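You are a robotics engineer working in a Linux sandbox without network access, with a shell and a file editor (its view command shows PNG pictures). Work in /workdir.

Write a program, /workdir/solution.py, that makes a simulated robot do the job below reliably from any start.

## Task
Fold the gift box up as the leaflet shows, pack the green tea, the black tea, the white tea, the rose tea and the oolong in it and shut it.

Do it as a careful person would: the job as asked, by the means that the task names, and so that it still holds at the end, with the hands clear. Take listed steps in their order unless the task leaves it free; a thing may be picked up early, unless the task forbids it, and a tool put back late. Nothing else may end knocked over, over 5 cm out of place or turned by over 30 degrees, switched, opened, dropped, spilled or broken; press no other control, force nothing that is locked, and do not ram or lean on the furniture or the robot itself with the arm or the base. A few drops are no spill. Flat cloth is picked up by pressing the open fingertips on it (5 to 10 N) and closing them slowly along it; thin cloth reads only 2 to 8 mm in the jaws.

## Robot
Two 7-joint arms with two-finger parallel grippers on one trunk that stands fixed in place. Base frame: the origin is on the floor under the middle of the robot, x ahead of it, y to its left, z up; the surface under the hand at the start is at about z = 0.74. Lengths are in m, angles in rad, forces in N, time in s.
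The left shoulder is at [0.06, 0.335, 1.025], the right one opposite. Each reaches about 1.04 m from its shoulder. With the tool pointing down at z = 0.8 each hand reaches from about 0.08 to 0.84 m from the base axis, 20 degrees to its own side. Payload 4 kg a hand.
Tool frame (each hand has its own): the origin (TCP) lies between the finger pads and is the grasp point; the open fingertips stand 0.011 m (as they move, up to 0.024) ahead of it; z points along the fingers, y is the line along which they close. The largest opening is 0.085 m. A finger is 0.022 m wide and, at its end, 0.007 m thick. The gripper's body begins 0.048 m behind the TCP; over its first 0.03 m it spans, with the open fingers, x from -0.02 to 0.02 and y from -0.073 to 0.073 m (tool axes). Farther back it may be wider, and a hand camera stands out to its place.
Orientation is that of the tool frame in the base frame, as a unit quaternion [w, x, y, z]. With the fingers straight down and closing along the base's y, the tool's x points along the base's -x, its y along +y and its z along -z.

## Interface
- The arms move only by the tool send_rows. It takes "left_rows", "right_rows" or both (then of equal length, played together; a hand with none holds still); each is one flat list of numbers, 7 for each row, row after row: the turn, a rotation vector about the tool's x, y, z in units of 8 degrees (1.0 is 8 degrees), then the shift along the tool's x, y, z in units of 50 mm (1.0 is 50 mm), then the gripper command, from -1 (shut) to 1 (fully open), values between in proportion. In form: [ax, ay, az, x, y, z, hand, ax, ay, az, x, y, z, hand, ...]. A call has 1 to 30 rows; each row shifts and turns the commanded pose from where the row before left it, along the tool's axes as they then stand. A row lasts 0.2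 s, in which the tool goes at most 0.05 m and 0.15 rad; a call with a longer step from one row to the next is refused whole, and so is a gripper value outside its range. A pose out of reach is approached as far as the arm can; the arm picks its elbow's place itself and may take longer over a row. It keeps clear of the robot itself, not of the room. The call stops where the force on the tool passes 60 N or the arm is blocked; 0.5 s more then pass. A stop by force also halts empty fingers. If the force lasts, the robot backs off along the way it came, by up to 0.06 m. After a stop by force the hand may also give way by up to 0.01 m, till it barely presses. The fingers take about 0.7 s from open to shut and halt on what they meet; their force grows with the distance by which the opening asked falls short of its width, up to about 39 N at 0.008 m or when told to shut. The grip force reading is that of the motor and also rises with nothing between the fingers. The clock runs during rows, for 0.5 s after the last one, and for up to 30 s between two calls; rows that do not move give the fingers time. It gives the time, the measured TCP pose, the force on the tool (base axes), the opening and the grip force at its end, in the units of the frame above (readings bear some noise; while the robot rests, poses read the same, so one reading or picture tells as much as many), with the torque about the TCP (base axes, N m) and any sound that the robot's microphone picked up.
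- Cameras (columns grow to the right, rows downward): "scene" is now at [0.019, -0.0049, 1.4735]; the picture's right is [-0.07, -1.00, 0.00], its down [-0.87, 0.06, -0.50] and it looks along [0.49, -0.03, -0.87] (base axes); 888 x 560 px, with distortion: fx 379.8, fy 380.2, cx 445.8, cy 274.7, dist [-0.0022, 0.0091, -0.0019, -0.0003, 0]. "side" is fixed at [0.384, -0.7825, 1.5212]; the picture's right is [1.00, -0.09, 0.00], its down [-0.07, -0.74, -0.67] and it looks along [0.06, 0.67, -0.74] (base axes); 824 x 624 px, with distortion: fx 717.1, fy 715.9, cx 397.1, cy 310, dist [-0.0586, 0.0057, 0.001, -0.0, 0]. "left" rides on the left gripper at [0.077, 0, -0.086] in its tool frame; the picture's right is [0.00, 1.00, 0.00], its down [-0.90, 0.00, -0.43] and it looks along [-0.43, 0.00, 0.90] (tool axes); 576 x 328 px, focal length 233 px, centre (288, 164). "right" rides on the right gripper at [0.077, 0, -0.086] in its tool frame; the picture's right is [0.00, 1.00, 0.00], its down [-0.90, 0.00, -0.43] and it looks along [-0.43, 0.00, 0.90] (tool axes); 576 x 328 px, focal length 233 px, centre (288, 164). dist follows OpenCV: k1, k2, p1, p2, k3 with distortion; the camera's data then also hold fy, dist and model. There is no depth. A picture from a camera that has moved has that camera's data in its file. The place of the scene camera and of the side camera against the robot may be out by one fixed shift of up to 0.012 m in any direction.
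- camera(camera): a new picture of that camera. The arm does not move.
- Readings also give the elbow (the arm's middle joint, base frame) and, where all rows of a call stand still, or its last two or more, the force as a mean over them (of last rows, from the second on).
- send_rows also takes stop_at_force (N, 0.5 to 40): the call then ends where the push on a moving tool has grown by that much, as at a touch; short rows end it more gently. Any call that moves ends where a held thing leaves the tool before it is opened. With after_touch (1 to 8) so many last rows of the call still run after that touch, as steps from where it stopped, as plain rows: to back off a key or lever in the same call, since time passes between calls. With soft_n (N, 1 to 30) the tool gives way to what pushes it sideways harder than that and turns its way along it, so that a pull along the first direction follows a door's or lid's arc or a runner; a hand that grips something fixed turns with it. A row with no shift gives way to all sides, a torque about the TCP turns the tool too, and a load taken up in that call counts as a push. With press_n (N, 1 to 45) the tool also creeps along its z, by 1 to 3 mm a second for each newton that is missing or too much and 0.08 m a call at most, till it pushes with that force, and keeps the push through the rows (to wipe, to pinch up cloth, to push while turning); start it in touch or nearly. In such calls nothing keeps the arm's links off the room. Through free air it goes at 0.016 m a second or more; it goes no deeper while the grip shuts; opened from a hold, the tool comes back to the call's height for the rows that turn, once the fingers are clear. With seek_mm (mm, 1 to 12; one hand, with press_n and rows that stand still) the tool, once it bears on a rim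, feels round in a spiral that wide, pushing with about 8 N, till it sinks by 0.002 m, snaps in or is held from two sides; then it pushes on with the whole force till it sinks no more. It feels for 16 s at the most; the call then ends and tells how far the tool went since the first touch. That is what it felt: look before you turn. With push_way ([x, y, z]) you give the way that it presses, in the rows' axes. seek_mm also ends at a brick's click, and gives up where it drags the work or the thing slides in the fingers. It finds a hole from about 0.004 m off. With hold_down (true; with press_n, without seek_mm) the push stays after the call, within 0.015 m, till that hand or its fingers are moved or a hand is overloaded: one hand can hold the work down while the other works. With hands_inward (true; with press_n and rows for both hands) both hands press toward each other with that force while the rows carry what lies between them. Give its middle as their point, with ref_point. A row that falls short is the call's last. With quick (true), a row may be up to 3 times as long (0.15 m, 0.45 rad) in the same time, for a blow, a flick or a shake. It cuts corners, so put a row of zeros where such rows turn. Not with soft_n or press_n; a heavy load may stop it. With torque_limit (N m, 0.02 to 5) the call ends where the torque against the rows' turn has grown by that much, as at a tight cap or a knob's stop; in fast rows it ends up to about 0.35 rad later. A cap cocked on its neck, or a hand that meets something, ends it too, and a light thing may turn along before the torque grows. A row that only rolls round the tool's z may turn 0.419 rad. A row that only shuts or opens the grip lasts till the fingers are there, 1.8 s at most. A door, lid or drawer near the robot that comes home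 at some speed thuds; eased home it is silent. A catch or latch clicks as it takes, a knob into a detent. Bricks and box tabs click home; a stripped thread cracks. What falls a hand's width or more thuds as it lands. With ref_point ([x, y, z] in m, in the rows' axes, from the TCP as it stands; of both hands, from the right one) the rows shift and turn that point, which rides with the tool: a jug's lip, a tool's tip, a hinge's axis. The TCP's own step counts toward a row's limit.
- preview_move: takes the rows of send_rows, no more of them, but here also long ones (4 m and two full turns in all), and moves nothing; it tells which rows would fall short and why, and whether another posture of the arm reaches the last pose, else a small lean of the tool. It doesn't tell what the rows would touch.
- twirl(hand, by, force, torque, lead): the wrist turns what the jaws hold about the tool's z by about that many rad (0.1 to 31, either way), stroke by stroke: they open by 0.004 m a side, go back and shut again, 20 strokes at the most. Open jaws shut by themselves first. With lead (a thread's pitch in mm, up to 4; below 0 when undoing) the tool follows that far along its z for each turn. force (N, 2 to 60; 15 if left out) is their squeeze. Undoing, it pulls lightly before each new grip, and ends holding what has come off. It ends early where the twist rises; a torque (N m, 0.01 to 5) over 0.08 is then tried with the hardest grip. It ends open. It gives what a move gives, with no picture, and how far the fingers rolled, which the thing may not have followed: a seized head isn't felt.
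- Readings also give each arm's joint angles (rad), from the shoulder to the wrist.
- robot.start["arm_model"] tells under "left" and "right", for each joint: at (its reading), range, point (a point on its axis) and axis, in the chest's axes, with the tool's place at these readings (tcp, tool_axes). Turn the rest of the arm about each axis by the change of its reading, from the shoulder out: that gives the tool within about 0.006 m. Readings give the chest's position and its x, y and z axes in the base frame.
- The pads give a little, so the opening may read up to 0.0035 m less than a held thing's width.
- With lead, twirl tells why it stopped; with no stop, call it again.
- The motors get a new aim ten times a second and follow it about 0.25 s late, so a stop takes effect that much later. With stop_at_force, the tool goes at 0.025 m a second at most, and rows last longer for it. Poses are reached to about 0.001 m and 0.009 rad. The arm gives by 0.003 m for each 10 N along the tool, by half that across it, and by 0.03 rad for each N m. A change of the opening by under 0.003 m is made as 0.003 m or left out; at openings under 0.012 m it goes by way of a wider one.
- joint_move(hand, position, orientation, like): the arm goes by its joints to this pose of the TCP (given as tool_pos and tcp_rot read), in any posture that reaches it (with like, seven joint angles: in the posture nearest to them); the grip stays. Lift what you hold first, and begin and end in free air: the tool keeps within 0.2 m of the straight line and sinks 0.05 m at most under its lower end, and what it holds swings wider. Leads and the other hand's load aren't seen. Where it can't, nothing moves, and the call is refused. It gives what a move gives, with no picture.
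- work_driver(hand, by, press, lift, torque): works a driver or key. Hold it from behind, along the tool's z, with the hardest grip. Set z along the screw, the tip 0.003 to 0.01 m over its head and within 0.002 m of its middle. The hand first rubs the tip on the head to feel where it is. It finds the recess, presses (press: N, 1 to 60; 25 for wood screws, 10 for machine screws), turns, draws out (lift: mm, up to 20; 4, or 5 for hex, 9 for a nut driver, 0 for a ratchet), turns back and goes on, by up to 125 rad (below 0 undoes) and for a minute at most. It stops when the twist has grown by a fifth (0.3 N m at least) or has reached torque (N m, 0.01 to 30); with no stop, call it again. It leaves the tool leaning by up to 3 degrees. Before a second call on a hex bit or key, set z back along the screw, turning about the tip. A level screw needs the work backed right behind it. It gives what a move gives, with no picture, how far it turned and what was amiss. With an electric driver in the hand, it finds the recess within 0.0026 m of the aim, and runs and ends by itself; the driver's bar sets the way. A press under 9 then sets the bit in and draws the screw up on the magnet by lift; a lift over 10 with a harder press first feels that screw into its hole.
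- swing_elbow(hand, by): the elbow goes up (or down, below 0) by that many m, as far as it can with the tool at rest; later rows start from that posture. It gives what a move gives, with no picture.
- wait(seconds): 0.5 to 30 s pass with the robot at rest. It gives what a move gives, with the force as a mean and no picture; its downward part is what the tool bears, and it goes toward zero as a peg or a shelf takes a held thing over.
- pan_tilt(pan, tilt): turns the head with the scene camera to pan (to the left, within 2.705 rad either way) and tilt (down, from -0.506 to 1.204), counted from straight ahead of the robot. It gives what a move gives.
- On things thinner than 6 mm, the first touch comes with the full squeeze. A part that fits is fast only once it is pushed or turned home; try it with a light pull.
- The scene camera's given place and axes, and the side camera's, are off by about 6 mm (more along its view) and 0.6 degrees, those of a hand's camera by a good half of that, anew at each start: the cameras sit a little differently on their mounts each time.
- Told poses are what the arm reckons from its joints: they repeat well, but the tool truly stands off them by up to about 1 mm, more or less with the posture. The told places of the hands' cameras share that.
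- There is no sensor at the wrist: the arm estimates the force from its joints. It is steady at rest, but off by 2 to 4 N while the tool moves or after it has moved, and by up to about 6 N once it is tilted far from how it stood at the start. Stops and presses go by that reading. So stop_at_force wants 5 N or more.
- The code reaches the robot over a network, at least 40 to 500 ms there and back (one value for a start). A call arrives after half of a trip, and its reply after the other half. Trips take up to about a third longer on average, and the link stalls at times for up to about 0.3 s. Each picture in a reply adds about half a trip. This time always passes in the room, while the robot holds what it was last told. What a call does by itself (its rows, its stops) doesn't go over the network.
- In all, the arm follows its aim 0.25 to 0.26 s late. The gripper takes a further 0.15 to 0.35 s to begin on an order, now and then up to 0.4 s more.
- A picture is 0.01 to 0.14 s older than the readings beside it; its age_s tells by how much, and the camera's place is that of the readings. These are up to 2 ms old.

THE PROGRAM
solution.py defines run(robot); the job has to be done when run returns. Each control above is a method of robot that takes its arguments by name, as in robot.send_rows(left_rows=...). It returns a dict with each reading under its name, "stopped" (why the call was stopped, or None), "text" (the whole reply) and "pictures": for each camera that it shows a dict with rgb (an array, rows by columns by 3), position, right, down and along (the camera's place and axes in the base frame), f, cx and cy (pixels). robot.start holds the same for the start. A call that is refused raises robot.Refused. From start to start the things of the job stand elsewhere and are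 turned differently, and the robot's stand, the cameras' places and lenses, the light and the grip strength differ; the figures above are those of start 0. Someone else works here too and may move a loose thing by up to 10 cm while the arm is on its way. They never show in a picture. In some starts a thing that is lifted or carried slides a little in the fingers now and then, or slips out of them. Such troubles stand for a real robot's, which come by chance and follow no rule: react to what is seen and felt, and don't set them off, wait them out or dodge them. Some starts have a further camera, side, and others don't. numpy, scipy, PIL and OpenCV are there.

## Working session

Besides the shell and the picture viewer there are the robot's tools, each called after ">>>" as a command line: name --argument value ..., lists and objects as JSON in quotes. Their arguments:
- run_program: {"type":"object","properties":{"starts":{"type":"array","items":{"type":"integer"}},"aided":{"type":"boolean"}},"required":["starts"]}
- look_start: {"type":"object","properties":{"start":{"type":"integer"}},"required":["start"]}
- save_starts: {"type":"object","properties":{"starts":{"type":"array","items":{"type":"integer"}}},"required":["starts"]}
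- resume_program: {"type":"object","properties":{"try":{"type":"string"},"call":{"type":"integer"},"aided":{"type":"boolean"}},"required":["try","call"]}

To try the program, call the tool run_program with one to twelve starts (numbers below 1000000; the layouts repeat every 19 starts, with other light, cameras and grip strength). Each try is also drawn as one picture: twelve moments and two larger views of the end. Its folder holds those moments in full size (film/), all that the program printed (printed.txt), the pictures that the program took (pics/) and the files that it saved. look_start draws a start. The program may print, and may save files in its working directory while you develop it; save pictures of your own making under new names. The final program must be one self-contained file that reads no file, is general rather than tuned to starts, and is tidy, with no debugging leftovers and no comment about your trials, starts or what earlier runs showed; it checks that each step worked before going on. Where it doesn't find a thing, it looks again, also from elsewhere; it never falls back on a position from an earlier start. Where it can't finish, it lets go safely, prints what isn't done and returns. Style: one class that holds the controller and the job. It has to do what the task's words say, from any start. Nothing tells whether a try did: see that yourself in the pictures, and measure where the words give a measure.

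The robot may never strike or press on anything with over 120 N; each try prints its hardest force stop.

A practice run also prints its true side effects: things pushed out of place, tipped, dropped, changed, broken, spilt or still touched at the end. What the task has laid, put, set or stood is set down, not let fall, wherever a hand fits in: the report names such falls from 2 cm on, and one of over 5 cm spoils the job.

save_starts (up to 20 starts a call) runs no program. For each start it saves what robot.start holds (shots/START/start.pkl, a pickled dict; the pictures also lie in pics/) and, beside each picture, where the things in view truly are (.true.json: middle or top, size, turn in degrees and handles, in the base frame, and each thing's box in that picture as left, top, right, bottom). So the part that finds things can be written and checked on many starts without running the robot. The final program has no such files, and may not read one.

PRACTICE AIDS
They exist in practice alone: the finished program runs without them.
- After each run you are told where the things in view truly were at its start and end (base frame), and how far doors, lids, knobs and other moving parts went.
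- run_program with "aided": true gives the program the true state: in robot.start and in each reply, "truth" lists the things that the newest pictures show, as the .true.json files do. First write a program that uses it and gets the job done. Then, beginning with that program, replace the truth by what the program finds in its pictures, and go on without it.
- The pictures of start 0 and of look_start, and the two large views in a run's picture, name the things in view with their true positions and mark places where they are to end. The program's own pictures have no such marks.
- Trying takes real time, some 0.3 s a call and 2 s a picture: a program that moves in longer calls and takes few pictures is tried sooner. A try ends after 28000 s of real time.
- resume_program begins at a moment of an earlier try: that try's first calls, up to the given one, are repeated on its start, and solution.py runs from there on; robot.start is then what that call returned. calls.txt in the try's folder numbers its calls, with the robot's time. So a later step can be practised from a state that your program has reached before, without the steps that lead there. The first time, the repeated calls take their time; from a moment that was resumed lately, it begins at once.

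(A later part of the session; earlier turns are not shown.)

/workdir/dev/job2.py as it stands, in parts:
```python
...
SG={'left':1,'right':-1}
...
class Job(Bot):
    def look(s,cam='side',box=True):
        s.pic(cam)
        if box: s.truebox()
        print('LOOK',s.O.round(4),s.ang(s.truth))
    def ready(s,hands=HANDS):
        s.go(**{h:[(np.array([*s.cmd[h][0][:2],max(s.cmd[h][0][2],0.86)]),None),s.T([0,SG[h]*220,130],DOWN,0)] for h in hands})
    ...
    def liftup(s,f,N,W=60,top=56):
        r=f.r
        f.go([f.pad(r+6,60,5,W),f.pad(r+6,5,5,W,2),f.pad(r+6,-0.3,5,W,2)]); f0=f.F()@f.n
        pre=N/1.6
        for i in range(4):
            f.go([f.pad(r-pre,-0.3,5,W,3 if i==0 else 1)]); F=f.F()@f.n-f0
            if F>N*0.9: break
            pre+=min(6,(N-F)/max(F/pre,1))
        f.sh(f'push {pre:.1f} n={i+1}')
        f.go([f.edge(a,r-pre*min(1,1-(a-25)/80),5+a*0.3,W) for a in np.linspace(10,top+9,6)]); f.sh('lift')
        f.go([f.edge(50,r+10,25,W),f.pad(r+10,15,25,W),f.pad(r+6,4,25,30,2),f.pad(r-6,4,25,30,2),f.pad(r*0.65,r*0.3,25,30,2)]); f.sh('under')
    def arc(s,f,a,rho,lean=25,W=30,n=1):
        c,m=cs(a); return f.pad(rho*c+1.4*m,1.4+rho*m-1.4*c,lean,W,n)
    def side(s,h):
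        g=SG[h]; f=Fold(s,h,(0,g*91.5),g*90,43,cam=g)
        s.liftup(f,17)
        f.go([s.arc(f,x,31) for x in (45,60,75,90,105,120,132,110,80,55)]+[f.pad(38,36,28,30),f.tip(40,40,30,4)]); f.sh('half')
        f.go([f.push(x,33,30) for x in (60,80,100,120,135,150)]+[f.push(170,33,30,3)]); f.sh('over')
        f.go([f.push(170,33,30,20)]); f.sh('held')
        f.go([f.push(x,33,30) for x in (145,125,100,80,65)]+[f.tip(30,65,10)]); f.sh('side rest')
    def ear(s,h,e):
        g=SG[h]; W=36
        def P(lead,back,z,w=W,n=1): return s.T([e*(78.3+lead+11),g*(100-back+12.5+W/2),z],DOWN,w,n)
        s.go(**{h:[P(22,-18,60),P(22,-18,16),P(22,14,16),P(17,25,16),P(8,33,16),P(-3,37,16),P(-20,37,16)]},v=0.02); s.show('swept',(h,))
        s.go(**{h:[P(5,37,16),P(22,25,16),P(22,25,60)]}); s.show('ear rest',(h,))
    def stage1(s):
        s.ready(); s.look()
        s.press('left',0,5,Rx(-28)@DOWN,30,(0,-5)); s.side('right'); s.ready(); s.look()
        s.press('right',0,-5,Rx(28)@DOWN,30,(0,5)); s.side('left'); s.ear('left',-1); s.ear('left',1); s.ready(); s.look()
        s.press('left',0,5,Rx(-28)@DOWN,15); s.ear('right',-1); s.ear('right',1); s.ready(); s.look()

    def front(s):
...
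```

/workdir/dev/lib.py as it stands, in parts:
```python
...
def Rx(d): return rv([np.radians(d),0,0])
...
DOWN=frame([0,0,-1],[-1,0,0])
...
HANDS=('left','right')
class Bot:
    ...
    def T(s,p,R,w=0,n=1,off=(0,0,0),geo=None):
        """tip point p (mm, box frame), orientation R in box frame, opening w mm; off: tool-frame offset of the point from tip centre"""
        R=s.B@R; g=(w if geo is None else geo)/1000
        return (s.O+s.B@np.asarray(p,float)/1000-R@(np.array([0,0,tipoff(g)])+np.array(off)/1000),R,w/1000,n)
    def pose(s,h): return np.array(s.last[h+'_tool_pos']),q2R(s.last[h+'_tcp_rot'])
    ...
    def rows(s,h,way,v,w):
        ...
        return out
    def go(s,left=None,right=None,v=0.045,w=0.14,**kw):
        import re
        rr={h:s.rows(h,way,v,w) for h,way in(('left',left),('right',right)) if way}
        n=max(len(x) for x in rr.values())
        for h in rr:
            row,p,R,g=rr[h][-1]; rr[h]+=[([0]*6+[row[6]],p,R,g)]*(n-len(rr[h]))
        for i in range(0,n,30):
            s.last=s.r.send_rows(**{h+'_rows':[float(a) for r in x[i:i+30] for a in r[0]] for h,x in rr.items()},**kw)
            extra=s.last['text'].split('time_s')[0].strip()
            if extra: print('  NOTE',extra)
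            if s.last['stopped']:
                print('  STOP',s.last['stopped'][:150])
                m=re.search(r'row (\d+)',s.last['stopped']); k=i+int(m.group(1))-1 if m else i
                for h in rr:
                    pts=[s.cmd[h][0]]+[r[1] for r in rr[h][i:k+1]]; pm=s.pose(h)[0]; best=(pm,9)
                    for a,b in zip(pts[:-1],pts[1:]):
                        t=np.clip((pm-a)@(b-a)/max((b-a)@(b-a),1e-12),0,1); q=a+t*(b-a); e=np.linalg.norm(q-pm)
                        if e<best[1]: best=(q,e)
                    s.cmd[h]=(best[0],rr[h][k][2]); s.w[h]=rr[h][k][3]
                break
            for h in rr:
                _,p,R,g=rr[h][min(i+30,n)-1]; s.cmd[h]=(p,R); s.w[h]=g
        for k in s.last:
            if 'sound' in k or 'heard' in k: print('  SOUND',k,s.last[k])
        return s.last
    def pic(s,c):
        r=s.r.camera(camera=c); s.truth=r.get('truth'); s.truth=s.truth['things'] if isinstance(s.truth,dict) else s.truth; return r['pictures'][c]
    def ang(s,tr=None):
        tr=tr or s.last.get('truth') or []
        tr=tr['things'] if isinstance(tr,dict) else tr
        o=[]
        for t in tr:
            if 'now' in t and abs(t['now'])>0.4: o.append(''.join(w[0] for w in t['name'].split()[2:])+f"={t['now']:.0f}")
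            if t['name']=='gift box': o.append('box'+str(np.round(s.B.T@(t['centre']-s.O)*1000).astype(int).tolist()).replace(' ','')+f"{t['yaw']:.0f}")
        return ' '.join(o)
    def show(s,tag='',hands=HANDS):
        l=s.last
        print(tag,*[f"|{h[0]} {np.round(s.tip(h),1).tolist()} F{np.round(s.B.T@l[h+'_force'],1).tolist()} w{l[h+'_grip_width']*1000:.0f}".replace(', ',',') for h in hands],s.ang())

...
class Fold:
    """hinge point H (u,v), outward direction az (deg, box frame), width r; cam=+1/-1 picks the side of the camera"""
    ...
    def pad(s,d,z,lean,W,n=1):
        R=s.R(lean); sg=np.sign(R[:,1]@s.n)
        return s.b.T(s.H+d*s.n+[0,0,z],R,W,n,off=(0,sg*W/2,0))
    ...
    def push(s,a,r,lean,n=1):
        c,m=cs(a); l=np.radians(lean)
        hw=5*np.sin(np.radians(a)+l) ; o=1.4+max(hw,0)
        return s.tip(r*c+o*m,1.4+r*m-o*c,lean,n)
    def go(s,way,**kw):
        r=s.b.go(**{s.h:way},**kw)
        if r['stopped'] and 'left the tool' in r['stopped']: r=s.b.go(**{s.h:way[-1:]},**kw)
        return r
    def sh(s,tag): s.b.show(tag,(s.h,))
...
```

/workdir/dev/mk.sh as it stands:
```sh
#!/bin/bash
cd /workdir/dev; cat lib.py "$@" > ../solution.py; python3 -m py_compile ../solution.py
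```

>>> run_program --starts '[12]' --aided true

```text
start 12: the program ran to its end; ended at 119 s after 112 calls; force stops 0; side effects: none; picture: runs/031_start12/film.png
truly, at the start (base frame, m): gift box middle [0.471, -0.014, 0.741], turned -84.0 degrees; green tea middle [0.501, 0.21, 0.748], turned 168.0 degrees; gift box inside top [0.473, -0.014, 0.743], turned -84.0 degrees; black tea middle [0.411, 0.303, 0.748], turned -75.0 degrees; white tea middle [0.583, 0.335, 0.748], turned 116.0 degrees; rose tea middle [0.588, -0.208, 0.748], turned -134.0 degrees; oolong middle [0.475, -0.318, 0.748], turned -174.0 degrees; gift box right side middle [0.482, -0.126, 0.741], turned to 0.0 degrees (shut 90.0, open 0.0); gift box right back ear middle [0.584, -0.116, 0.741], turned to 0.0 degrees (shut 90.0, open 0.0); gift box right front ear middle [0.378, -0.137, 0.741], turned to -0.0 degrees (shut 90.0, open 0.0); gift box back wall middle [0.574, -0.004, 0.741], turned to -0.0 degrees (shut 90.0, open 0.0); gift box right lid wing middle [0.685, -0.097, 0.741], turned to 0.0 degrees (shut 90.0, open 0.0); gift box front wall middle [0.368, -0.024, 0.741], turned to -0.0 degrees (shut 90.0, open 0.0); gift box left side middle [0.46, 0.099, 0.741], turned to 0.0 degrees (shut 90.0, open 0.0); gift box wall top middle [0.344, -0.027, 0.741], turned to -0.0 degrees (shut 90.0, open 0.0); gift box lid middle [0.671, 0.006, 0.741], turned to 0.0 degrees (shut 90.0, open 0.0)
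truly, at the end (base frame, m): gift box middle [0.472, -0.02, 0.742], turned -84.0 degrees; green tea middle [0.501, 0.21, 0.748], turned 168.0 degrees; gift box inside top [0.474, -0.02, 0.743], turned -84.0 degrees; black tea middle [0.411, 0.303, 0.748], turned -75.0 degrees; white tea middle [0.583, 0.335, 0.748], turned 116.0 degrees; rose tea middle [0.588, -0.208, 0.748], turned -134.0 degrees; oolong middle [0.475, -0.318, 0.748], turned -174.0 degrees; gift box left side middle [0.46, 0.092, 0.742], turned to 0.7 degrees (shut 90.0, open 0.0); gift box right side middle [0.484, -0.133, 0.742], turned to 0.0 degrees (shut 90.0, open 0.0); gift box left front ear middle [0.356, 0.081, 0.742], turned to 0.0 degrees (shut 90.0, open 0.0); gift box left back ear middle [0.562, 0.103, 0.742], turned to 0.1 degrees (shut 90.0, open 0.0); gift box right back ear middle [0.586, -0.122, 0.742], turned to 0.0 degrees (shut 90.0, open 0.0); gift box right front ear middle [0.379, -0.144, 0.742], turned to 0.0 degrees (shut 90.0, open 0.0); gift box right lid wing middle [0.686, -0.102, 0.742], turned to 0.0 degrees (shut 90.0, open 0.0); gift box left lid wing middle [0.664, 0.104, 0.742], turned to 0.0 degrees (shut 90.0, open 0.0); gift box back wall middle [0.575, -0.01, 0.742], turned to 0.0 degrees (shut 90.0, open 0.0)
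truly, parts that move: gift box right side turns from 90 (shut) to 0 (open) degrees: 0 at the start, 0 to 0 on the way, 0 at the end; gift box right back ear turns from 90 (shut) to 0 (open) degrees: 0 at the start, 0 to 0 on the way, 0 at the end; gift box right front ear turns from 90 (shut) to 0 (open) degrees: -0 at the start, -0 to -0 on the way, 0 at the end; gift box back wall turns from 90 (shut) to 0 (open) degrees: -0 at the start, -0 to -0 on the way, 0 at the end; gift box right lid wing turns from 90 (shut) to 0 (open) degrees: 0 at the start, 0 to 0 on the way, 0 at the end; gift box front wall turns from 90 (shut) to 0 (open) degrees: -0 at the start, -0 to 0.1 on the way, 0 at the end; gift box left side turns from 90 (shut) to 0 (open) degrees: 0 at the start, 0 to 1.3 on the way, 0.7 at the end; gift box wall top turns from 90 (shut) to 0 (open) degrees: -0 at the start, -0 to -0 on the way, -0 at the end
1 F=1.3,4.6  d=-0.3 z=-0.5 w=61.1 F=9.7,4.1  d=-0.7 z=-0.8 w=62.0 F=17.4,5.9
left lean 5 z -4:  d=5.6 z=-0.4 w=60.4 F=2.0,6.8  d=-0.5 z=-0.6 w=61.1 F=10.2,7.2  d=-0.5 z=-0.7 w=62.4 F=18.3,8.4
left lean 3 z 2.2:  d=4.8 z=1.6 w=84.2 F=0.1,-0.2  d=-7.1 z=2.3 w=84.2 F=0.3,-0.6  d=-13.3 z=2.3 w=84.2 F=0.8,-0.6
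left lean 3 z 1.2:  d=5.1 z=1.0 w=84.2 F=0.1,-0.1  d=-6.5 z=2.5 w=84.5 F=1.8,0.4  d=-12.9 z=2.2 w=84.5 F=2.1,0.6
left lean 3 z 0.2:  d=5.5 z=0.1 w=84.2 F=-0.3,-0.7  d=-6.0 z=2.3 w=84.5 F=2.8,1.5  d=-12.7 z=2.2 w=84.5 F=4.0,1.9
left lean 3 z -0.8:  d=5.1 z=-0.6 w=84.2 F=0.5,-0.5  d=-0.1 z=-0.3 w=85.1 F=8.8,0.2  d=-2.6 z=-0.3 w=85.1 F=15.6,-0.6
left lean 3 z -2:  d=5.0 z=-0.5 w=84.2 F=-0.3,1.5  d=-2.4 z=-0.5 w=85.1 F=6.9,2.1  d=-2.7 z=-0.8 w=85.5 F=15.3,2.7
  STOP stopped in row 2 (left hand): the held thing left the tool; the commanded pose is now the measured one
left lean 3 z -4:  d=7.2 z=-1.1 w=84.8 F=0.9,5.3  d=-2.5 z=-0.8 w=85.1 F=6.0,5.8  d=-7.7 z=-0.8 w=85.1 F=7.7,5.1
press [ -3.2   6.  -11.6] n=2 |l [0.7,5.9,2.4] F[-1.7,3.5,29.3] w0 box[1,-7,1]-84 ls=1
right lean 5 z 2.2:  d=7.2 z=15.5 w=60.4 F=-0.4,-0.5  d=-4.3 z=15.9 w=60.4 F=-0.7,-0.1  d=-10.8 z=16.1 w=60.4 F=-1.5,-0.3
right lean 5 z 1.2:  d=7.9 z=15.0 w=60.4 F=-1.1,0.3  d=-4.1 z=15.3 w=60.4 F=-1.2,2.2  d=-11.3 z=15.1 w=60.4 F=-0.2,1.0
right lean 5 z 0.2:  d=8.2 z=14.0 w=60.4 F=-0.5,1.6  d=-4.2 z=14.4 w=60.4 F=0.2,1.2  d=-10.4 z=13.7 w=60.4 F=0.2,-1.1
right lean 5 z -0.8:  d=8.1 z=12.6 w=60.4 F=0.1,1.5  d=-4.2 z=12.8 w=60.4 F=-0.6,0.2  d=-11.1 z=13.4 w=60.4 F=-0.3,0.0
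right lean 5 z -2:  d=7.6 z=11.4 w=60.4 F=-1.0,-0.1  d=-3.9 z=11.7 w=60.4 F=0.3,-1.2  d=-10.5 z=12.2 w=60.4 F=-1.1,-0.2
right lean 5 z -4:  d=7.5 z=9.5 w=60.4 F=-0.7,0.3  d=-4.6 z=9.6 w=60.4 F=-1.0,1.6  d=-11.7 z=9.9 w=60.4 F=0.4,0.4
right lean 3 z 2.2:  d=7.2 z=16.0 w=84.5 F=0.5,0.1  d=-4.4 z=16.4 w=84.5 F=-0.4,-0.7  d=-10.9 z=15.8 w=84.5 F=0.3,-0.3
right lean 3 z 1.2:  d=7.5 z=15.2 w=84.5 F=0.1,-0.1  d=-3.8 z=15.3 w=84.5 F=-0.2,-0.3  d=-11.5 z=14.8 w=84.5 F=-0.8,0.1
right lean 3 z 0.2:  d=7.6 z=14.1 w=84.5 F=-0.9,0.3  d=-3.8 z=14.4 w=84.5 F=-0.5,-0.6  d=-11.5 z=14.0 w=84.5 F=-0.0,-0.8
right lean 3 z -0.8:  d=7.7 z=12.0 w=84.5 F=-0.1,0.3  d=-4.5 z=13.1 w=84.5 F=0.1,0.6  d=-10.9 z=12.8 w=84.5 F=-0.8,1.3
right lean 3 z -2:  d=7.5 z=11.1 w=84.5 F=-0.2,0.0  d=-4.4 z=11.6 w=84.5 F=0.2,0.6  d=-11.2 z=11.5 w=84.5 F=0.1,0.5
right lean 3 z -4:  d=7.3 z=9.1 w=84.5 F=0.2,-0.1  d=-4.4 z=9.8 w=84.5 F=-0.4,-0.6  d=-11.4 z=9.3 w=84.5 F=-0.5,0.4
```

```bash
cd /workdir; head -9 runs/031_start12/printed.txt | cut -c1-150
```

```text
LOOK [ 0.471 -0.014  0.74 ] box[0,0,1]-84
LOOK [ 0.471 -0.014  0.74 ] box[0,0,1]-84
press [ -3.4  -4.2 -10.7] n=2 |r [0.2,-5.6,3.3] F[0.2,-6.1,25.5] w0 box[0,0,1]-84
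left lean 5 z 2.2:  d=6.4 z=2.4 w=60.1 F=-0.1,-0.3  d=-6.0 z=2.5 w=60.1 F=1.7,-0.8  d=-13.4 z=2.8 w=60.1 F=2.6,0.3
left lean 5 z 1.2:  d=5.6 z=1.1 w=60.1 F=0.6,0.0  d=-5.9 z=2.4 w=60.4 F=4.4,2.4  d=-12.9 z=2.5 w=60.4 F=4.2,0.7
left lean 5 z 0.2:  d=5.7 z=0.2 w=60.1 F=1.9,0.5  d=-6.3 z=2.2 w=60.1 F=3.3,3.4  d=-12.1 z=2.3 w=60.4 F=4.3,3.7
left lean 5 z -0.8:  d=5.7 z=-0.5 w=60.1 F=1.9,2.5  d=-0.6 z=-0.4 w=61.1 F=10.9,1.4  d=-0.5 z=-0.6 w=62.0 F=18.5,1.7
left lean 5 z -2:  d=5.8 z=-0.4 w=60.1 F=1.3,4.6  d=-0.3 z=-0.5 w=61.1 F=9.7,4.1  d=-0.7 z=-0.8 w=62.0 F=17.4,5.9
left lean 5 z -4:  d=5.6 z=-0.4 w=60.4 F=2.0,6.8  d=-0.5 z=-0.6 w=61.1 F=10.2,7.2  d=-0.5 z=-0.7 w=62.4 F=18.3,8.4
```

```bash
cd /workdir; python3 - <<'EOF'
s=open('dev/lib.py').read()
a=s.index("    def go(s,left=None"); b=s.index("    def pic(")
s=s[:a]+'''    def go(s,left=None,right=None,v=0.045,w=0.14,**kw):
        import re
        rr={h:s.rows(h,way,v,w) for h,way in(('left',left),('right',right)) if way}
        n=max(len(x) for x in rr.values())
        for h in rr:
            row,p,R,g=rr[h][-1]; rr[h]+=[([0]*6+[row[6]],p,R,g)]*(n-len(rr[h]))
        for i in range(0,n,30):
            s.last=s.r.send_rows(**{h+'_rows':[float(a) for r in x[i:i+30] for a in r[0]] for h,x in rr.items()},**kw)
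            extra=s.last['text'].split('time_s')[0].strip()
            if extra: print('  NOTE',extra[:300])
            why=s.last['stopped']
            if why:
                print('  STOP',why[:150])
                m=re.search(r'row (\\d+)',why); k=i+int(m.group(1))-1 if m else i
                if 'measured one' in why:
                    old=dict(s.cmd)
                    for h in HANDS: s.cmd[h]=s.pose(h)
                    for h in rr: s.w[h]=rr[h][k][3]
                    if 'left the tool' in why and not getattr(s,'carry',0):
                        return s.go(**{h:[r[1:] for r in rr[h][k:]] if h in rr else [old[h]] for h in HANDS},v=v,w=w,**kw)
                    break
                for h in rr:
                    pts=[s.cmd[h][0]]+[r[1] for r in rr[h][i:k+1]]; pm=s.pose(h)[0]; best=(pm,9)
                    for a,b in zip(pts[:-1],pts[1:]):
                        t=np.clip((pm-a)@(b-a)/max((b-a)@(b-a),1e-12),0,1); q=a+t*(b-a); e=np.linalg.norm(q-pm)
                        if e<best[1]: best=(q,e)
                    s.cmd[h]=(best[0],rr[h][k][2]); s.w[h]=rr[h][k][3]
                break
            for h in rr:
                _,p,R,g=rr[h][min(i+30,n)-1]; s.cmd[h]=(p,R); s.w[h]=g
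        for k in s.last:
            if 'sound' in k or 'heard' in k: print('  SOUND',k,s.last[k])
        return s.last
'''+s[b:]
s=s.replace("""        if r['stopped'] and 'left the tool' in r['stopped']: r=s.b.go(**{s.h:way[-1:]},**kw)\n""","")
open('dev/lib.py','w').write(s)
s=open('dev/job2.py').read()
s=s.replace("-0.3,5,W","-3,5,W").replace("f.push(170,33,30","f.push(163,33,30")
a=s.index("    def ear("); b=s.index("    def stage1(")
s=s[:a]+'''    def ear(s,h,e):
        g=SG[h]
        def P(u,v,z,n=1): return s.T([e*(78.3+u),g*v,z],DOWN,0,n)
        s.go(**{h:[P(28,150,60),P(28,150,22),P(33,100,22),P(28,83,22),P(19,75,22),P(8,71,22),P(-10,71,22)]},v=0.02); s.show('swept',(h,))
        s.go(**{h:[P(14,71,22),P(33,83,22),P(33,83,60)]}); s.show('ear rest',(h,))
    def nudge(s,h):
        g=SG[h]; R=Rx(-15*g)@DOWN
        s.go(**{h:[s.T([0,g*120,62],R),s.T([0,g*120,30],R),s.T([0,g*95,30],R,n=3)]}); s.show('nudge',(h,))
        s.go(**{h:[s.T([0,g*120,30],R),s.T([0,g*120,62],R)]}); s.show('nudged',(h,))
'''+s[b:]
s=s.replace("s.ear('left',1); s.ready()","s.ear('left',1); s.nudge('left'); s.ready()").replace("s.ear('right',1); s.ready()","s.ear('right',1); s.nudge('right'); s.ready()")
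s+='''
    def roll(j):
        f=Fold(j,'right',(-81.5,0),180,47,cam=-1); W=80
        f.go([f.pad(58,0,5,W,2),f.pad(50,0,5,W,2),f.pad(38,0,5,W,3)]); f.sh('push')
        f.go([j.arc(f,a,rho,5+a*0.35,W,2) for a,rho in ((12,38),(25,38),(40,38),(55,37),(70,36),(87,36))]); f.sh('up')
        def O(u,z,ln,W,n=2):   # outer finger's pad edge at (u,z)
            R=f.R(ln); sg=np.sign(R[:,1]@f.n)
            f.go([j.T([u,0,z],R,W,n,off=(0,sg*W/2,0))]); f.sh(f'O {u,z,ln,W}')
        O(-83.5,36,35,42,6); O(-83,36,25,40); O(-83,35,15,38); j.look('right')
        O(-83,28,6,33.5); O(-83,24.5,2,29); O(-83,21,0,23.5,3); O(-83,19.5,0,17,3); j.look('right'); O(-83,19,0,13,3); O(-81,19,0,5,4)
        j.look('right')
        R=f.R(0); f.go([j.T([-78,0,6],R,5,3)]); f.sh('down')
        f.go([j.T([-78,0,18],R,5,2),j.T([-78,0,18],R,24,5),j.T([-78,0,70],R,24)]); f.sh('open')
        j.look('right'); j.look('side')
'''
open('dev/job2.py','w').write(s)
EOF
cat > dev/r7.py <<'EOF'
def run(robot):
    j=Job(robot); j.look(); j.stage1(); j.front(); j.roll()
EOF
dev/mk.sh job2.py r7.py
```

```text
(no output)
```

>>> run_program --starts '[12]' --aided true

```text
start 12: the program ran to its end; ended at 144 s after 81 calls; force stops 0; side effects: gb box is still touched; gb box front is still touched; gb box roll is still touched; gb box inner is still touched; picture: runs/032_start12/film.png
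truly, at the start (base frame, m): gift box middle [0.471, -0.014, 0.741], turned -84.0 degrees; green tea middle [0.501, 0.21, 0.748], turned 168.0 degrees; gift box inside top [0.473, -0.014, 0.743], turned -84.0 degrees; black tea middle [0.411, 0.303, 0.748], turned -75.0 degrees; white tea middle [0.583, 0.335, 0.748], turned 116.0 degrees; rose tea middle [0.588, -0.208, 0.748], turned -134.0 degrees; oolong middle [0.475, -0.318, 0.748], turned -174.0 degrees; gift box right side middle [0.482, -0.126, 0.741], turned to 0.0 degrees (shut 90.0, open 0.0); gift box right back ear middle [0.584, -0.116, 0.741], turned to 0.0 degrees (shut 90.0, open 0.0); gift box right front ear middle [0.378, -0.137, 0.741], turned to -0.0 degrees (shut 90.0, open 0.0); gift box back wall middle [0.574, -0.004, 0.741], turned to -0.0 degrees (shut 90.0, open 0.0); gift box right lid wing middle [0.685, -0.097, 0.741], turned to 0.0 degrees (shut 90.0, open 0.0); gift box front wall middle [0.368, -0.024, 0.741], turned to -0.0 degrees (shut 90.0, open 0.0); gift box left side middle [0.46, 0.099, 0.741], turned to 0.0 degrees (shut 90.0, open 0.0); gift box wall top middle [0.344, -0.027, 0.741], turned to -0.0 degrees (shut 90.0, open 0.0); gift box lid middle [0.671, 0.006, 0.741], turned to 0.0 degrees (shut 90.0, open 0.0)
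truly, at the end (base frame, m): gift box middle [0.471, -0.014, 0.764], turned -84.0 degrees; green tea middle [0.501, 0.21, 0.748], turned 168.0 degrees; gift box inside top [0.473, -0.014, 0.765], turned -84.0 degrees; black tea middle [0.411, 0.303, 0.748], turned -75.0 degrees; white tea middle [0.583, 0.335, 0.748], turned 116.0 degrees; rose tea middle [0.588, -0.208, 0.748], turned -134.0 degrees; oolong middle [0.475, -0.318, 0.748], turned -174.0 degrees; gift box inner wall middle [0.403, -0.021, 0.83], turned to 105.1 degrees (shut 90.0, open 0.0); gift box wall top middle [0.383, -0.024, 0.831], turned to 9.9 degrees (shut 90.0, open 0.0); gift box front wall middle [0.388, -0.023, 0.807], turned to 60.9 degrees (shut 90.0, open 0.0); gift box back wall middle [0.57, -0.004, 0.741], turned to 16.0 degrees (shut 90.0, open 0.0); gift box left front ear middle [0.393, 0.044, 0.809], turned to 84.8 degrees (shut 90.0, open 0.0); gift box left back ear middle [0.55, 0.065, 0.763], turned to 75.7 degrees (shut 90.0, open 0.0); gift box right front ear middle [0.407, -0.088, 0.809], turned to 84.8 degrees (shut 90.0, open 0.0); gift box left side middle [0.467, 0.079, 0.784], turned to 84.7 degrees (shut 90.0, open 0.0); gift box right back ear middle [0.566, -0.075, 0.763], turned to 72.6 degrees (shut 90.0, open 0.0)
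truly, parts that move: gift box right side turns from 90 (shut) to 0 (open) degrees: 0 at the start, 0 to 155.9 on the way, 89 at the end; gift box right back ear turns from 90 (shut) to 0 (open) degrees: 0 at the start, -63 to 143.3 on the way, 72.6 at the end; gift box right front ear turns from 90 (shut) to 0 (open) degrees: -0 at the start, -63 to 143.4 on the way, 84.8 at the end; gift box back wall turns from 90 (shut) to 0 (open) degrees: -0 at the start, -0 to 16 on the way, 16 at the end; gift box right lid wing turns from 90 (shut) to 0 (open) degrees: 0 at the start, 0 to 0 on the way, 0 at the end; gift box front wall turns from 90 (shut) to 0 (open) degrees: -0 at the start, -0 to 85.6 on the way, 60.9 at the end; gift box left side turns from 90 (shut) to 0 (open) degrees: 0 at the start, 0 to 154.8 on the way, 84.7 at the end; gift box wall top turns from 90 (shut) to 0 (open) degrees: -0 at the start, -0 to 29.7 on the way, 9.9 at the end
3.6,-1.3,1.0] w61 box[4,0,1]-84 iw=11 wt=13 lbe=76 fw=23 lfe=71 ls=85 rfe=73 rbe=73
creased |r [-78.7,0.8,17.5] F[-3.3,0.1,3.2] w36 box[4,0,1]-84 wt=16 fw=62 iw=14 lbe=76 lfe=81 rfe=82 ls=77 rbe=73
rest |r [-106.1,1.1,24.2] F[1.2,0.1,1.9] w80 box[4,0,1]-84 wt=10 iw=11 fw=33 lbe=76 lfe=70 rfe=72 ls=77 rbe=73
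LOOK [ 0.474 -0.012  0.74 ] box[0,0,1]-84 wt=10 iw=11 fw=33 lbe=76 lfe=70 rfe=72 ls=77 rbe=73
push |r [-89.3,2.2,5.6] F[-13.7,-1.4,6.8] w82 box[0,0,1]-84 fw=6 wt=30 iw=55 lbe=76 lfe=70 rfe=72 ls=77 rbe=73
up |r [-53.6,1.7,61.7] F[-1.4,-0.9,0.8] w80 box[0,0,1]-84 iw=25 wt=12 fw=84 lbe=76 lfe=88 rfe=88 ls=76 rbe=73
O (-83.5, 36, 35, 42) |r [-66.8,1.7,53.7] F[-1.4,-1.8,11.0] w46 box[-1,0,1]-84 iw=36 wt=9 fw=85 lbe=76 lfe=88 rfe=88 ls=76 rbe=73
O (-83, 36, 25, 40) |r [-66.1,1.9,50.2] F[-3.2,-1.8,11.6] w46 box[-1,0,1]-84 iw=46 wt=11 fw=84 lbe=76 lfe=88 rfe=88 ls=76 rbe=73
O (-83, 35, 15, 38) |r [-64.7,2.2,46.7] F[-2.1,-1.9,12.0] w45 box[-1,0,1]-84 iw=54 wt=13 fw=86 lbe=76 lfe=88 rfe=88 ls=76 rbe=73
LOOK [ 0.473 -0.012  0.74 ] box[0,0,1]-84 iw=54 wt=13 fw=86 lbe=76 lfe=88 rfe=88 ls=76 rbe=73
O (-83, 28, 6, 33.5) |r [-66.9,1.9,42.1] F[-6.7,-2.9,23.6] w42 box[0,0,1]-84 iw=73 wt=8 fw=82 lbe=76 lfe=87 rfe=87 ls=76 rbe=73
O (-83, 24.5, 2, 29) |r [-69.2,2.4,39.7] F[-6.7,-3.8,27.4] w42 box[0,0,1]-84 iw=81 wt=8 fw=80 lbe=76 lfe=86 rfe=87 ls=76 rbe=73
O (-83, 21, 0, 23.5) |r [-70.9,2.0,36.4] F[-5.1,-3.5,26.9] w42 box[0,0,1]-84 iw=85 wt=11 fw=78 lbe=76 lfe=86 rfe=86 ls=76 rbe=73
O (-83, 19.5, 0, 17) |r [-71.4,2.4,35.8] F[-1.0,-3.9,26.5] w42 box[0,0,1]-84 iw=86 wt=11 fw=77 lbe=76 lfe=86 rfe=86 ls=77 rbe=73
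LOOK [ 0.473 -0.012  0.74 ] box[0,0,1]-84 iw=86 wt=11 fw=77 lbe=76 lfe=86 rfe=86 ls=77 rbe=73
O (-83, 19, 0, 13) |r [-71.9,2.4,35.4] F[0.1,-4.0,26.2] w42 box[0,0,1]-84 iw=87 wt=12 fw=76 lbe=76 lfe=86 rfe=86 ls=77 rbe=73
O (-81, 19, 0, 5) |r [-73.4,2.7,34.9] F[2.0,-2.1,23.6] w42 box[0,0,1]-84 iw=88 wt=13 fw=74 lbe=76 lfe=85 rfe=85 ls=78 rbe=73
LOOK [ 0.473 -0.012  0.74 ] box[0,0,1]-84 iw=88 wt=13 fw=74 lbe=76 lfe=85 rfe=85 ls=78 rbe=73
down |r [-71.7,2.7,23.5] F[1.5,-4.3,25.4] w41 box[0,0,1]-84 iw=102 wt=11 fw=77 lbe=76 lfe=87 rfe=87 ls=84 rbe=73
open |r [-71.0,0.4,66.6] F[12.9,-1.1,-12.6] w41 box[-2,-2,24]-84 iw=105 wt=10 fw=61 bw=16 lfe=85 lbe=76 rfe=85 ls=85 rbe=73
LOOK [ 0.471 -0.014  0.74 ] box[0,0,24]-84 iw=105 wt=10 fw=61 bw=16 lfe=85 lbe=76 rfe=85 ls=85 rbe=73
LOOK [ 0.471 -0.014  0.74 ] box[0,0,24]-84 iw=105 wt=10 fw=61 bw=16 lfe=85 lbe=76 rfe=85 ls=85 rbe=73
```

```bash
cd /workdir; head -44 runs/032_start12/printed.txt | cut -c1-130
```

```text
LOOK [ 0.471 -0.014  0.74 ] box[0,0,1]-84
LOOK [ 0.471 -0.014  0.74 ] box[0,0,1]-84
press [ -3.1   5.7 -11.5] n=2 |l [0.4,4.6,2.4] F[-2.5,4.8,29.7] w0 box[0,0,1]-84
push 13.6 n=2 |r [0.7,-103.1,2.6] F[0.1,-17.9,8.7] w62 box[0,0,1]-84
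lift |r [0.9,-87.7,47.6] F[0.8,-11.5,4.6] w61 box[0,0,1]-84 rs=53
under |r [-0.0,-108.2,18.9] F[1.3,-5.8,-1.8] w30 box[0,0,1]-84 rs=34
half |r [-0.0,-131.7,39.8] F[2.4,-1.2,-1.6] w0 box[0,0,1]-84 rs=58
over |r [0.3,-66.1,19.8] F[-3.4,-13.9,15.2] w0 box[0,0,1]-84 rs=146 rbe=-25 rfe=-25
held |r [0.5,-63.5,15.5] F[0.1,-8.8,5.6] w0 box[0,0,1]-84 rs=156 rbe=-63 rfe=-63
side rest |r [-0.3,-122.6,64.4] F[0.4,-0.5,-0.6] w0 box[1,0,1]-84 rs=88 rbe=-30 rfe=-30
LOOK [ 0.471 -0.013  0.74 ] box[0,0,2]-84 rs=88 rbe=-30 rfe=-30
press [ -3.8  -3.7 -10.4] n=2 |r [-0.1,-5.6,3.2] F[0.3,-7.3,26.0] w0 box[0,0,1]-84 rs=88 rbe=-30 rfe=-30
push 14.8 n=2 |l [0.5,102.3,1.2] F[1.0,18.6,9.4] w62 box[0,0,1]-84 rs=88 rbe=-30 rfe=-30
lift |l [0.3,87.0,47.1] F[0.1,10.3,6.5] w62 box[0,0,1]-84 ls=54 rs=88 rbe=-30 rfe=-30
under |l [-0.5,107.9,18.7] F[0.6,1.8,0.0] w30 box[0,0,1]-84 ls=34 rs=88 rbe=-30 rfe=-30
half |l [-1.0,131.5,40.1] F[1.0,-2.8,1.9] w0 box[0,0,1]-84 ls=58 rs=88 rbe=-30 rfe=-30
over |l [-1.0,65.2,18.8] F[-4.0,11.4,20.3] w0 box[0,0,1]-84 ls=146 rs=88 lfe=-25 lbe=-25 rbe=-30 rfe=-30
held |l [-1.0,62.7,15.3] F[-1.8,5.8,11.4] w0 box[0,0,1]-84 ls=155 rs=88 lfe=-59 lbe=-59 rbe=-30 rfe=-30
side rest |l [-0.5,122.2,65.0] F[2.6,-1.8,0.4] w0 box[0,0,1]-84 ls=88 rs=88 lfe=-28 lbe=-28 rbe=-30 rfe=-30
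swept |l [-68.6,70.8,22.0] F[-1.2,-0.2,-1.0] w0 box[0,0,1]-84 lfe=141 rs=88 ls=80 rbe=-30 rfe=-30
ear rest |l [-111.1,82.4,59.1] F[1.1,-0.3,0.8] w0 box[0,0,1]-84 lfe=70 rs=88 ls=79 rbe=-30 rfe=-30
swept |l [68.6,71.6,21.3] F[2.5,-1.9,1.7] w0 box[0,0,1]-84 lbe=145 ls=77 rs=88 lfe=70 rbe=-30 rfe=-30
ear rest |l [111.5,83.9,59.5] F[0.9,-0.8,0.4] w0 box[0,1,1]-84 lbe=76 rs=88 ls=76 lfe=70 rbe=-30
nudge |l [-0.1,100.8,28.2] F[1.7,8.6,3.6] w0 box[0,1,1]-84 ls=92 rs=88 lbe=76 lfe=70 rbe=-30 rfe=-30
nudged |l [-0.6,120.8,60.9] F[1.0,-0.6,-0.6] w0 box[0,1,1]-84 ls=88 rs=88 lbe=76 lfe=70 rbe=-30 rfe=-30
LOOK [ 0.47  -0.013  0.74 ] box[0,0,2]-84 rs=88 ls=88 rbe=-30 rfe=-30 lbe=76 lfe=70
press [-2.3  7.2 -3.3] n=2 |l [-0.3,5.0,3.0] F[1.1,-1.8,14.2] w0 box[0,0,1]-84 ls=88 lfe=70 lbe=76 rs=88 rbe=-30
swept |r [-68.2,-71.0,21.5] F[-0.6,0.1,1.8] w0 box[2,1,1]-84 rfe=143 ls=88 rs=80 lfe=70 lbe=76
ear rest |r [-111.6,-83.2,60.2] F[2.0,-0.8,-0.5] w0 box[2,1,1]-84 rfe=72 ls=88 lfe=70 lbe=76 rs=79
swept |r [67.8,-70.5,21.8] F[1.5,-0.5,1.3] w0 box[1,1,1]-84 rbe=143 ls=88 rs=79 lfe=70 lbe=76 rfe=72
ear rest |r [111.4,-83.3,59.7] F[-0.6,-1.1,-0.3] w0 box[1,1,1]-84 rbe=73 ls=88 lfe=70 lbe=76 rs=76 rfe=72
nudge |r [-0.7,-99.9,29.9] F[0.8,-10.2,0.5] w0 box[1,1,1]-84 rs=92 ls=88 lfe=70 rbe=73 lbe=76 rfe=72
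nudged |r [-0.5,-120.3,61.6] F[2.0,-1.2,-1.2] w0 box[1,1,1]-84 rs=89 ls=88 lfe=70 lbe=76 rfe=72 rbe=73
LOOK [ 0.47  -0.011  0.74 ] box[0,0,2]-84 ls=88 rs=89 lbe=76 lfe=70 rbe=73 rfe=72
press [ 33.6  13.5 -13.7] n=3 |l [41.6,10.3,5.1] F[3.2,2.9,30.0] w0 box[0,-1,1]-84 lbe=76 ls=88 rbe=73 rs=89 lfe=70 rfe=72
LOOK [ 0.47  -0.012  0.74 ] box[0,0,1]-84 lbe=76 ls=88 rbe=73 lfe=70 rfe=72
push |r [-140.1,-0.9,-0.1] F[-15.3,-0.6,5.9] w63 box[0,0,1]-84 lbe=76 rfe=72 lfe=70 ls=88 rbe=73
  STOP stopped in row 3 (right hand): the held thing left the tool; the commanded pose is now the measured one
lift |r [-116.9,1.0,50.7] F[-3.6,-1.3,1.0] w61 box[4,0,1]-84 iw=11 wt=13 lbe=76 fw=23 lfe=71 ls=85 rfe=73 rbe=73
creased |r [-78.7,0.8,17.5] F[-3.3,0.1,3.2] w36 box[4,0,1]-84 wt=16 fw=62 iw=14 lbe=76 lfe=81 rfe=82 ls=77 rbe=73
rest |r [-106.1,1.1,24.2] F[1.2,0.1,1.9] w80 box[4,0,1]-84 wt=10 iw=11 fw=33 lbe=76 lfe=70 rfe=72 ls=77 rbe=73
LOOK [ 0.474 -0.012  0.74 ] box[0,0,1]-84 wt=10 iw=11 fw=33 lbe=76 lfe=70 rfe=72 ls=77 rbe=73
push |r [-89.3,2.2,5.6] F[-13.7,-1.4,6.8] w82 box[0,0,1]-84 fw=6 wt=30 iw=55 lbe=76 lfe=70 rfe=72 ls=77 rbe=73
up |r [-53.6,1.7,61.7] F[-1.4,-0.9,0.8] w80 box[0,0,1]-84 iw=25 wt=12 fw=84 lbe=76 lfe=88 rfe=88 ls=76 rbe=73
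```

```bash
cd /workdir; ls dev runs | head -100
```

```text
dev:
e1.py
e2.py
e3.py
e4.py
e5.py
e6.py
job.py
job2.py
lib.py
mk.sh
mont.py
r1.py
r2.py
r3.py
r4.py
r5.py
r6.py
r7.py
r8.py
vis.py

runs:
002_start0
003_start0
004_start0
005_start0
006_start0
007_start0
008_start0
009_start0
010_start0
011_start0
012_start0
013_start0
014_start0
015_start0
016_start0
017_start0
018_start12
019_start12
020_start12
021_start12
022_start12
023_start12
024_start12
025_start12
026_start12
027_start12
028_start12
029_start12
030_start12
031_start12
032_start12
```

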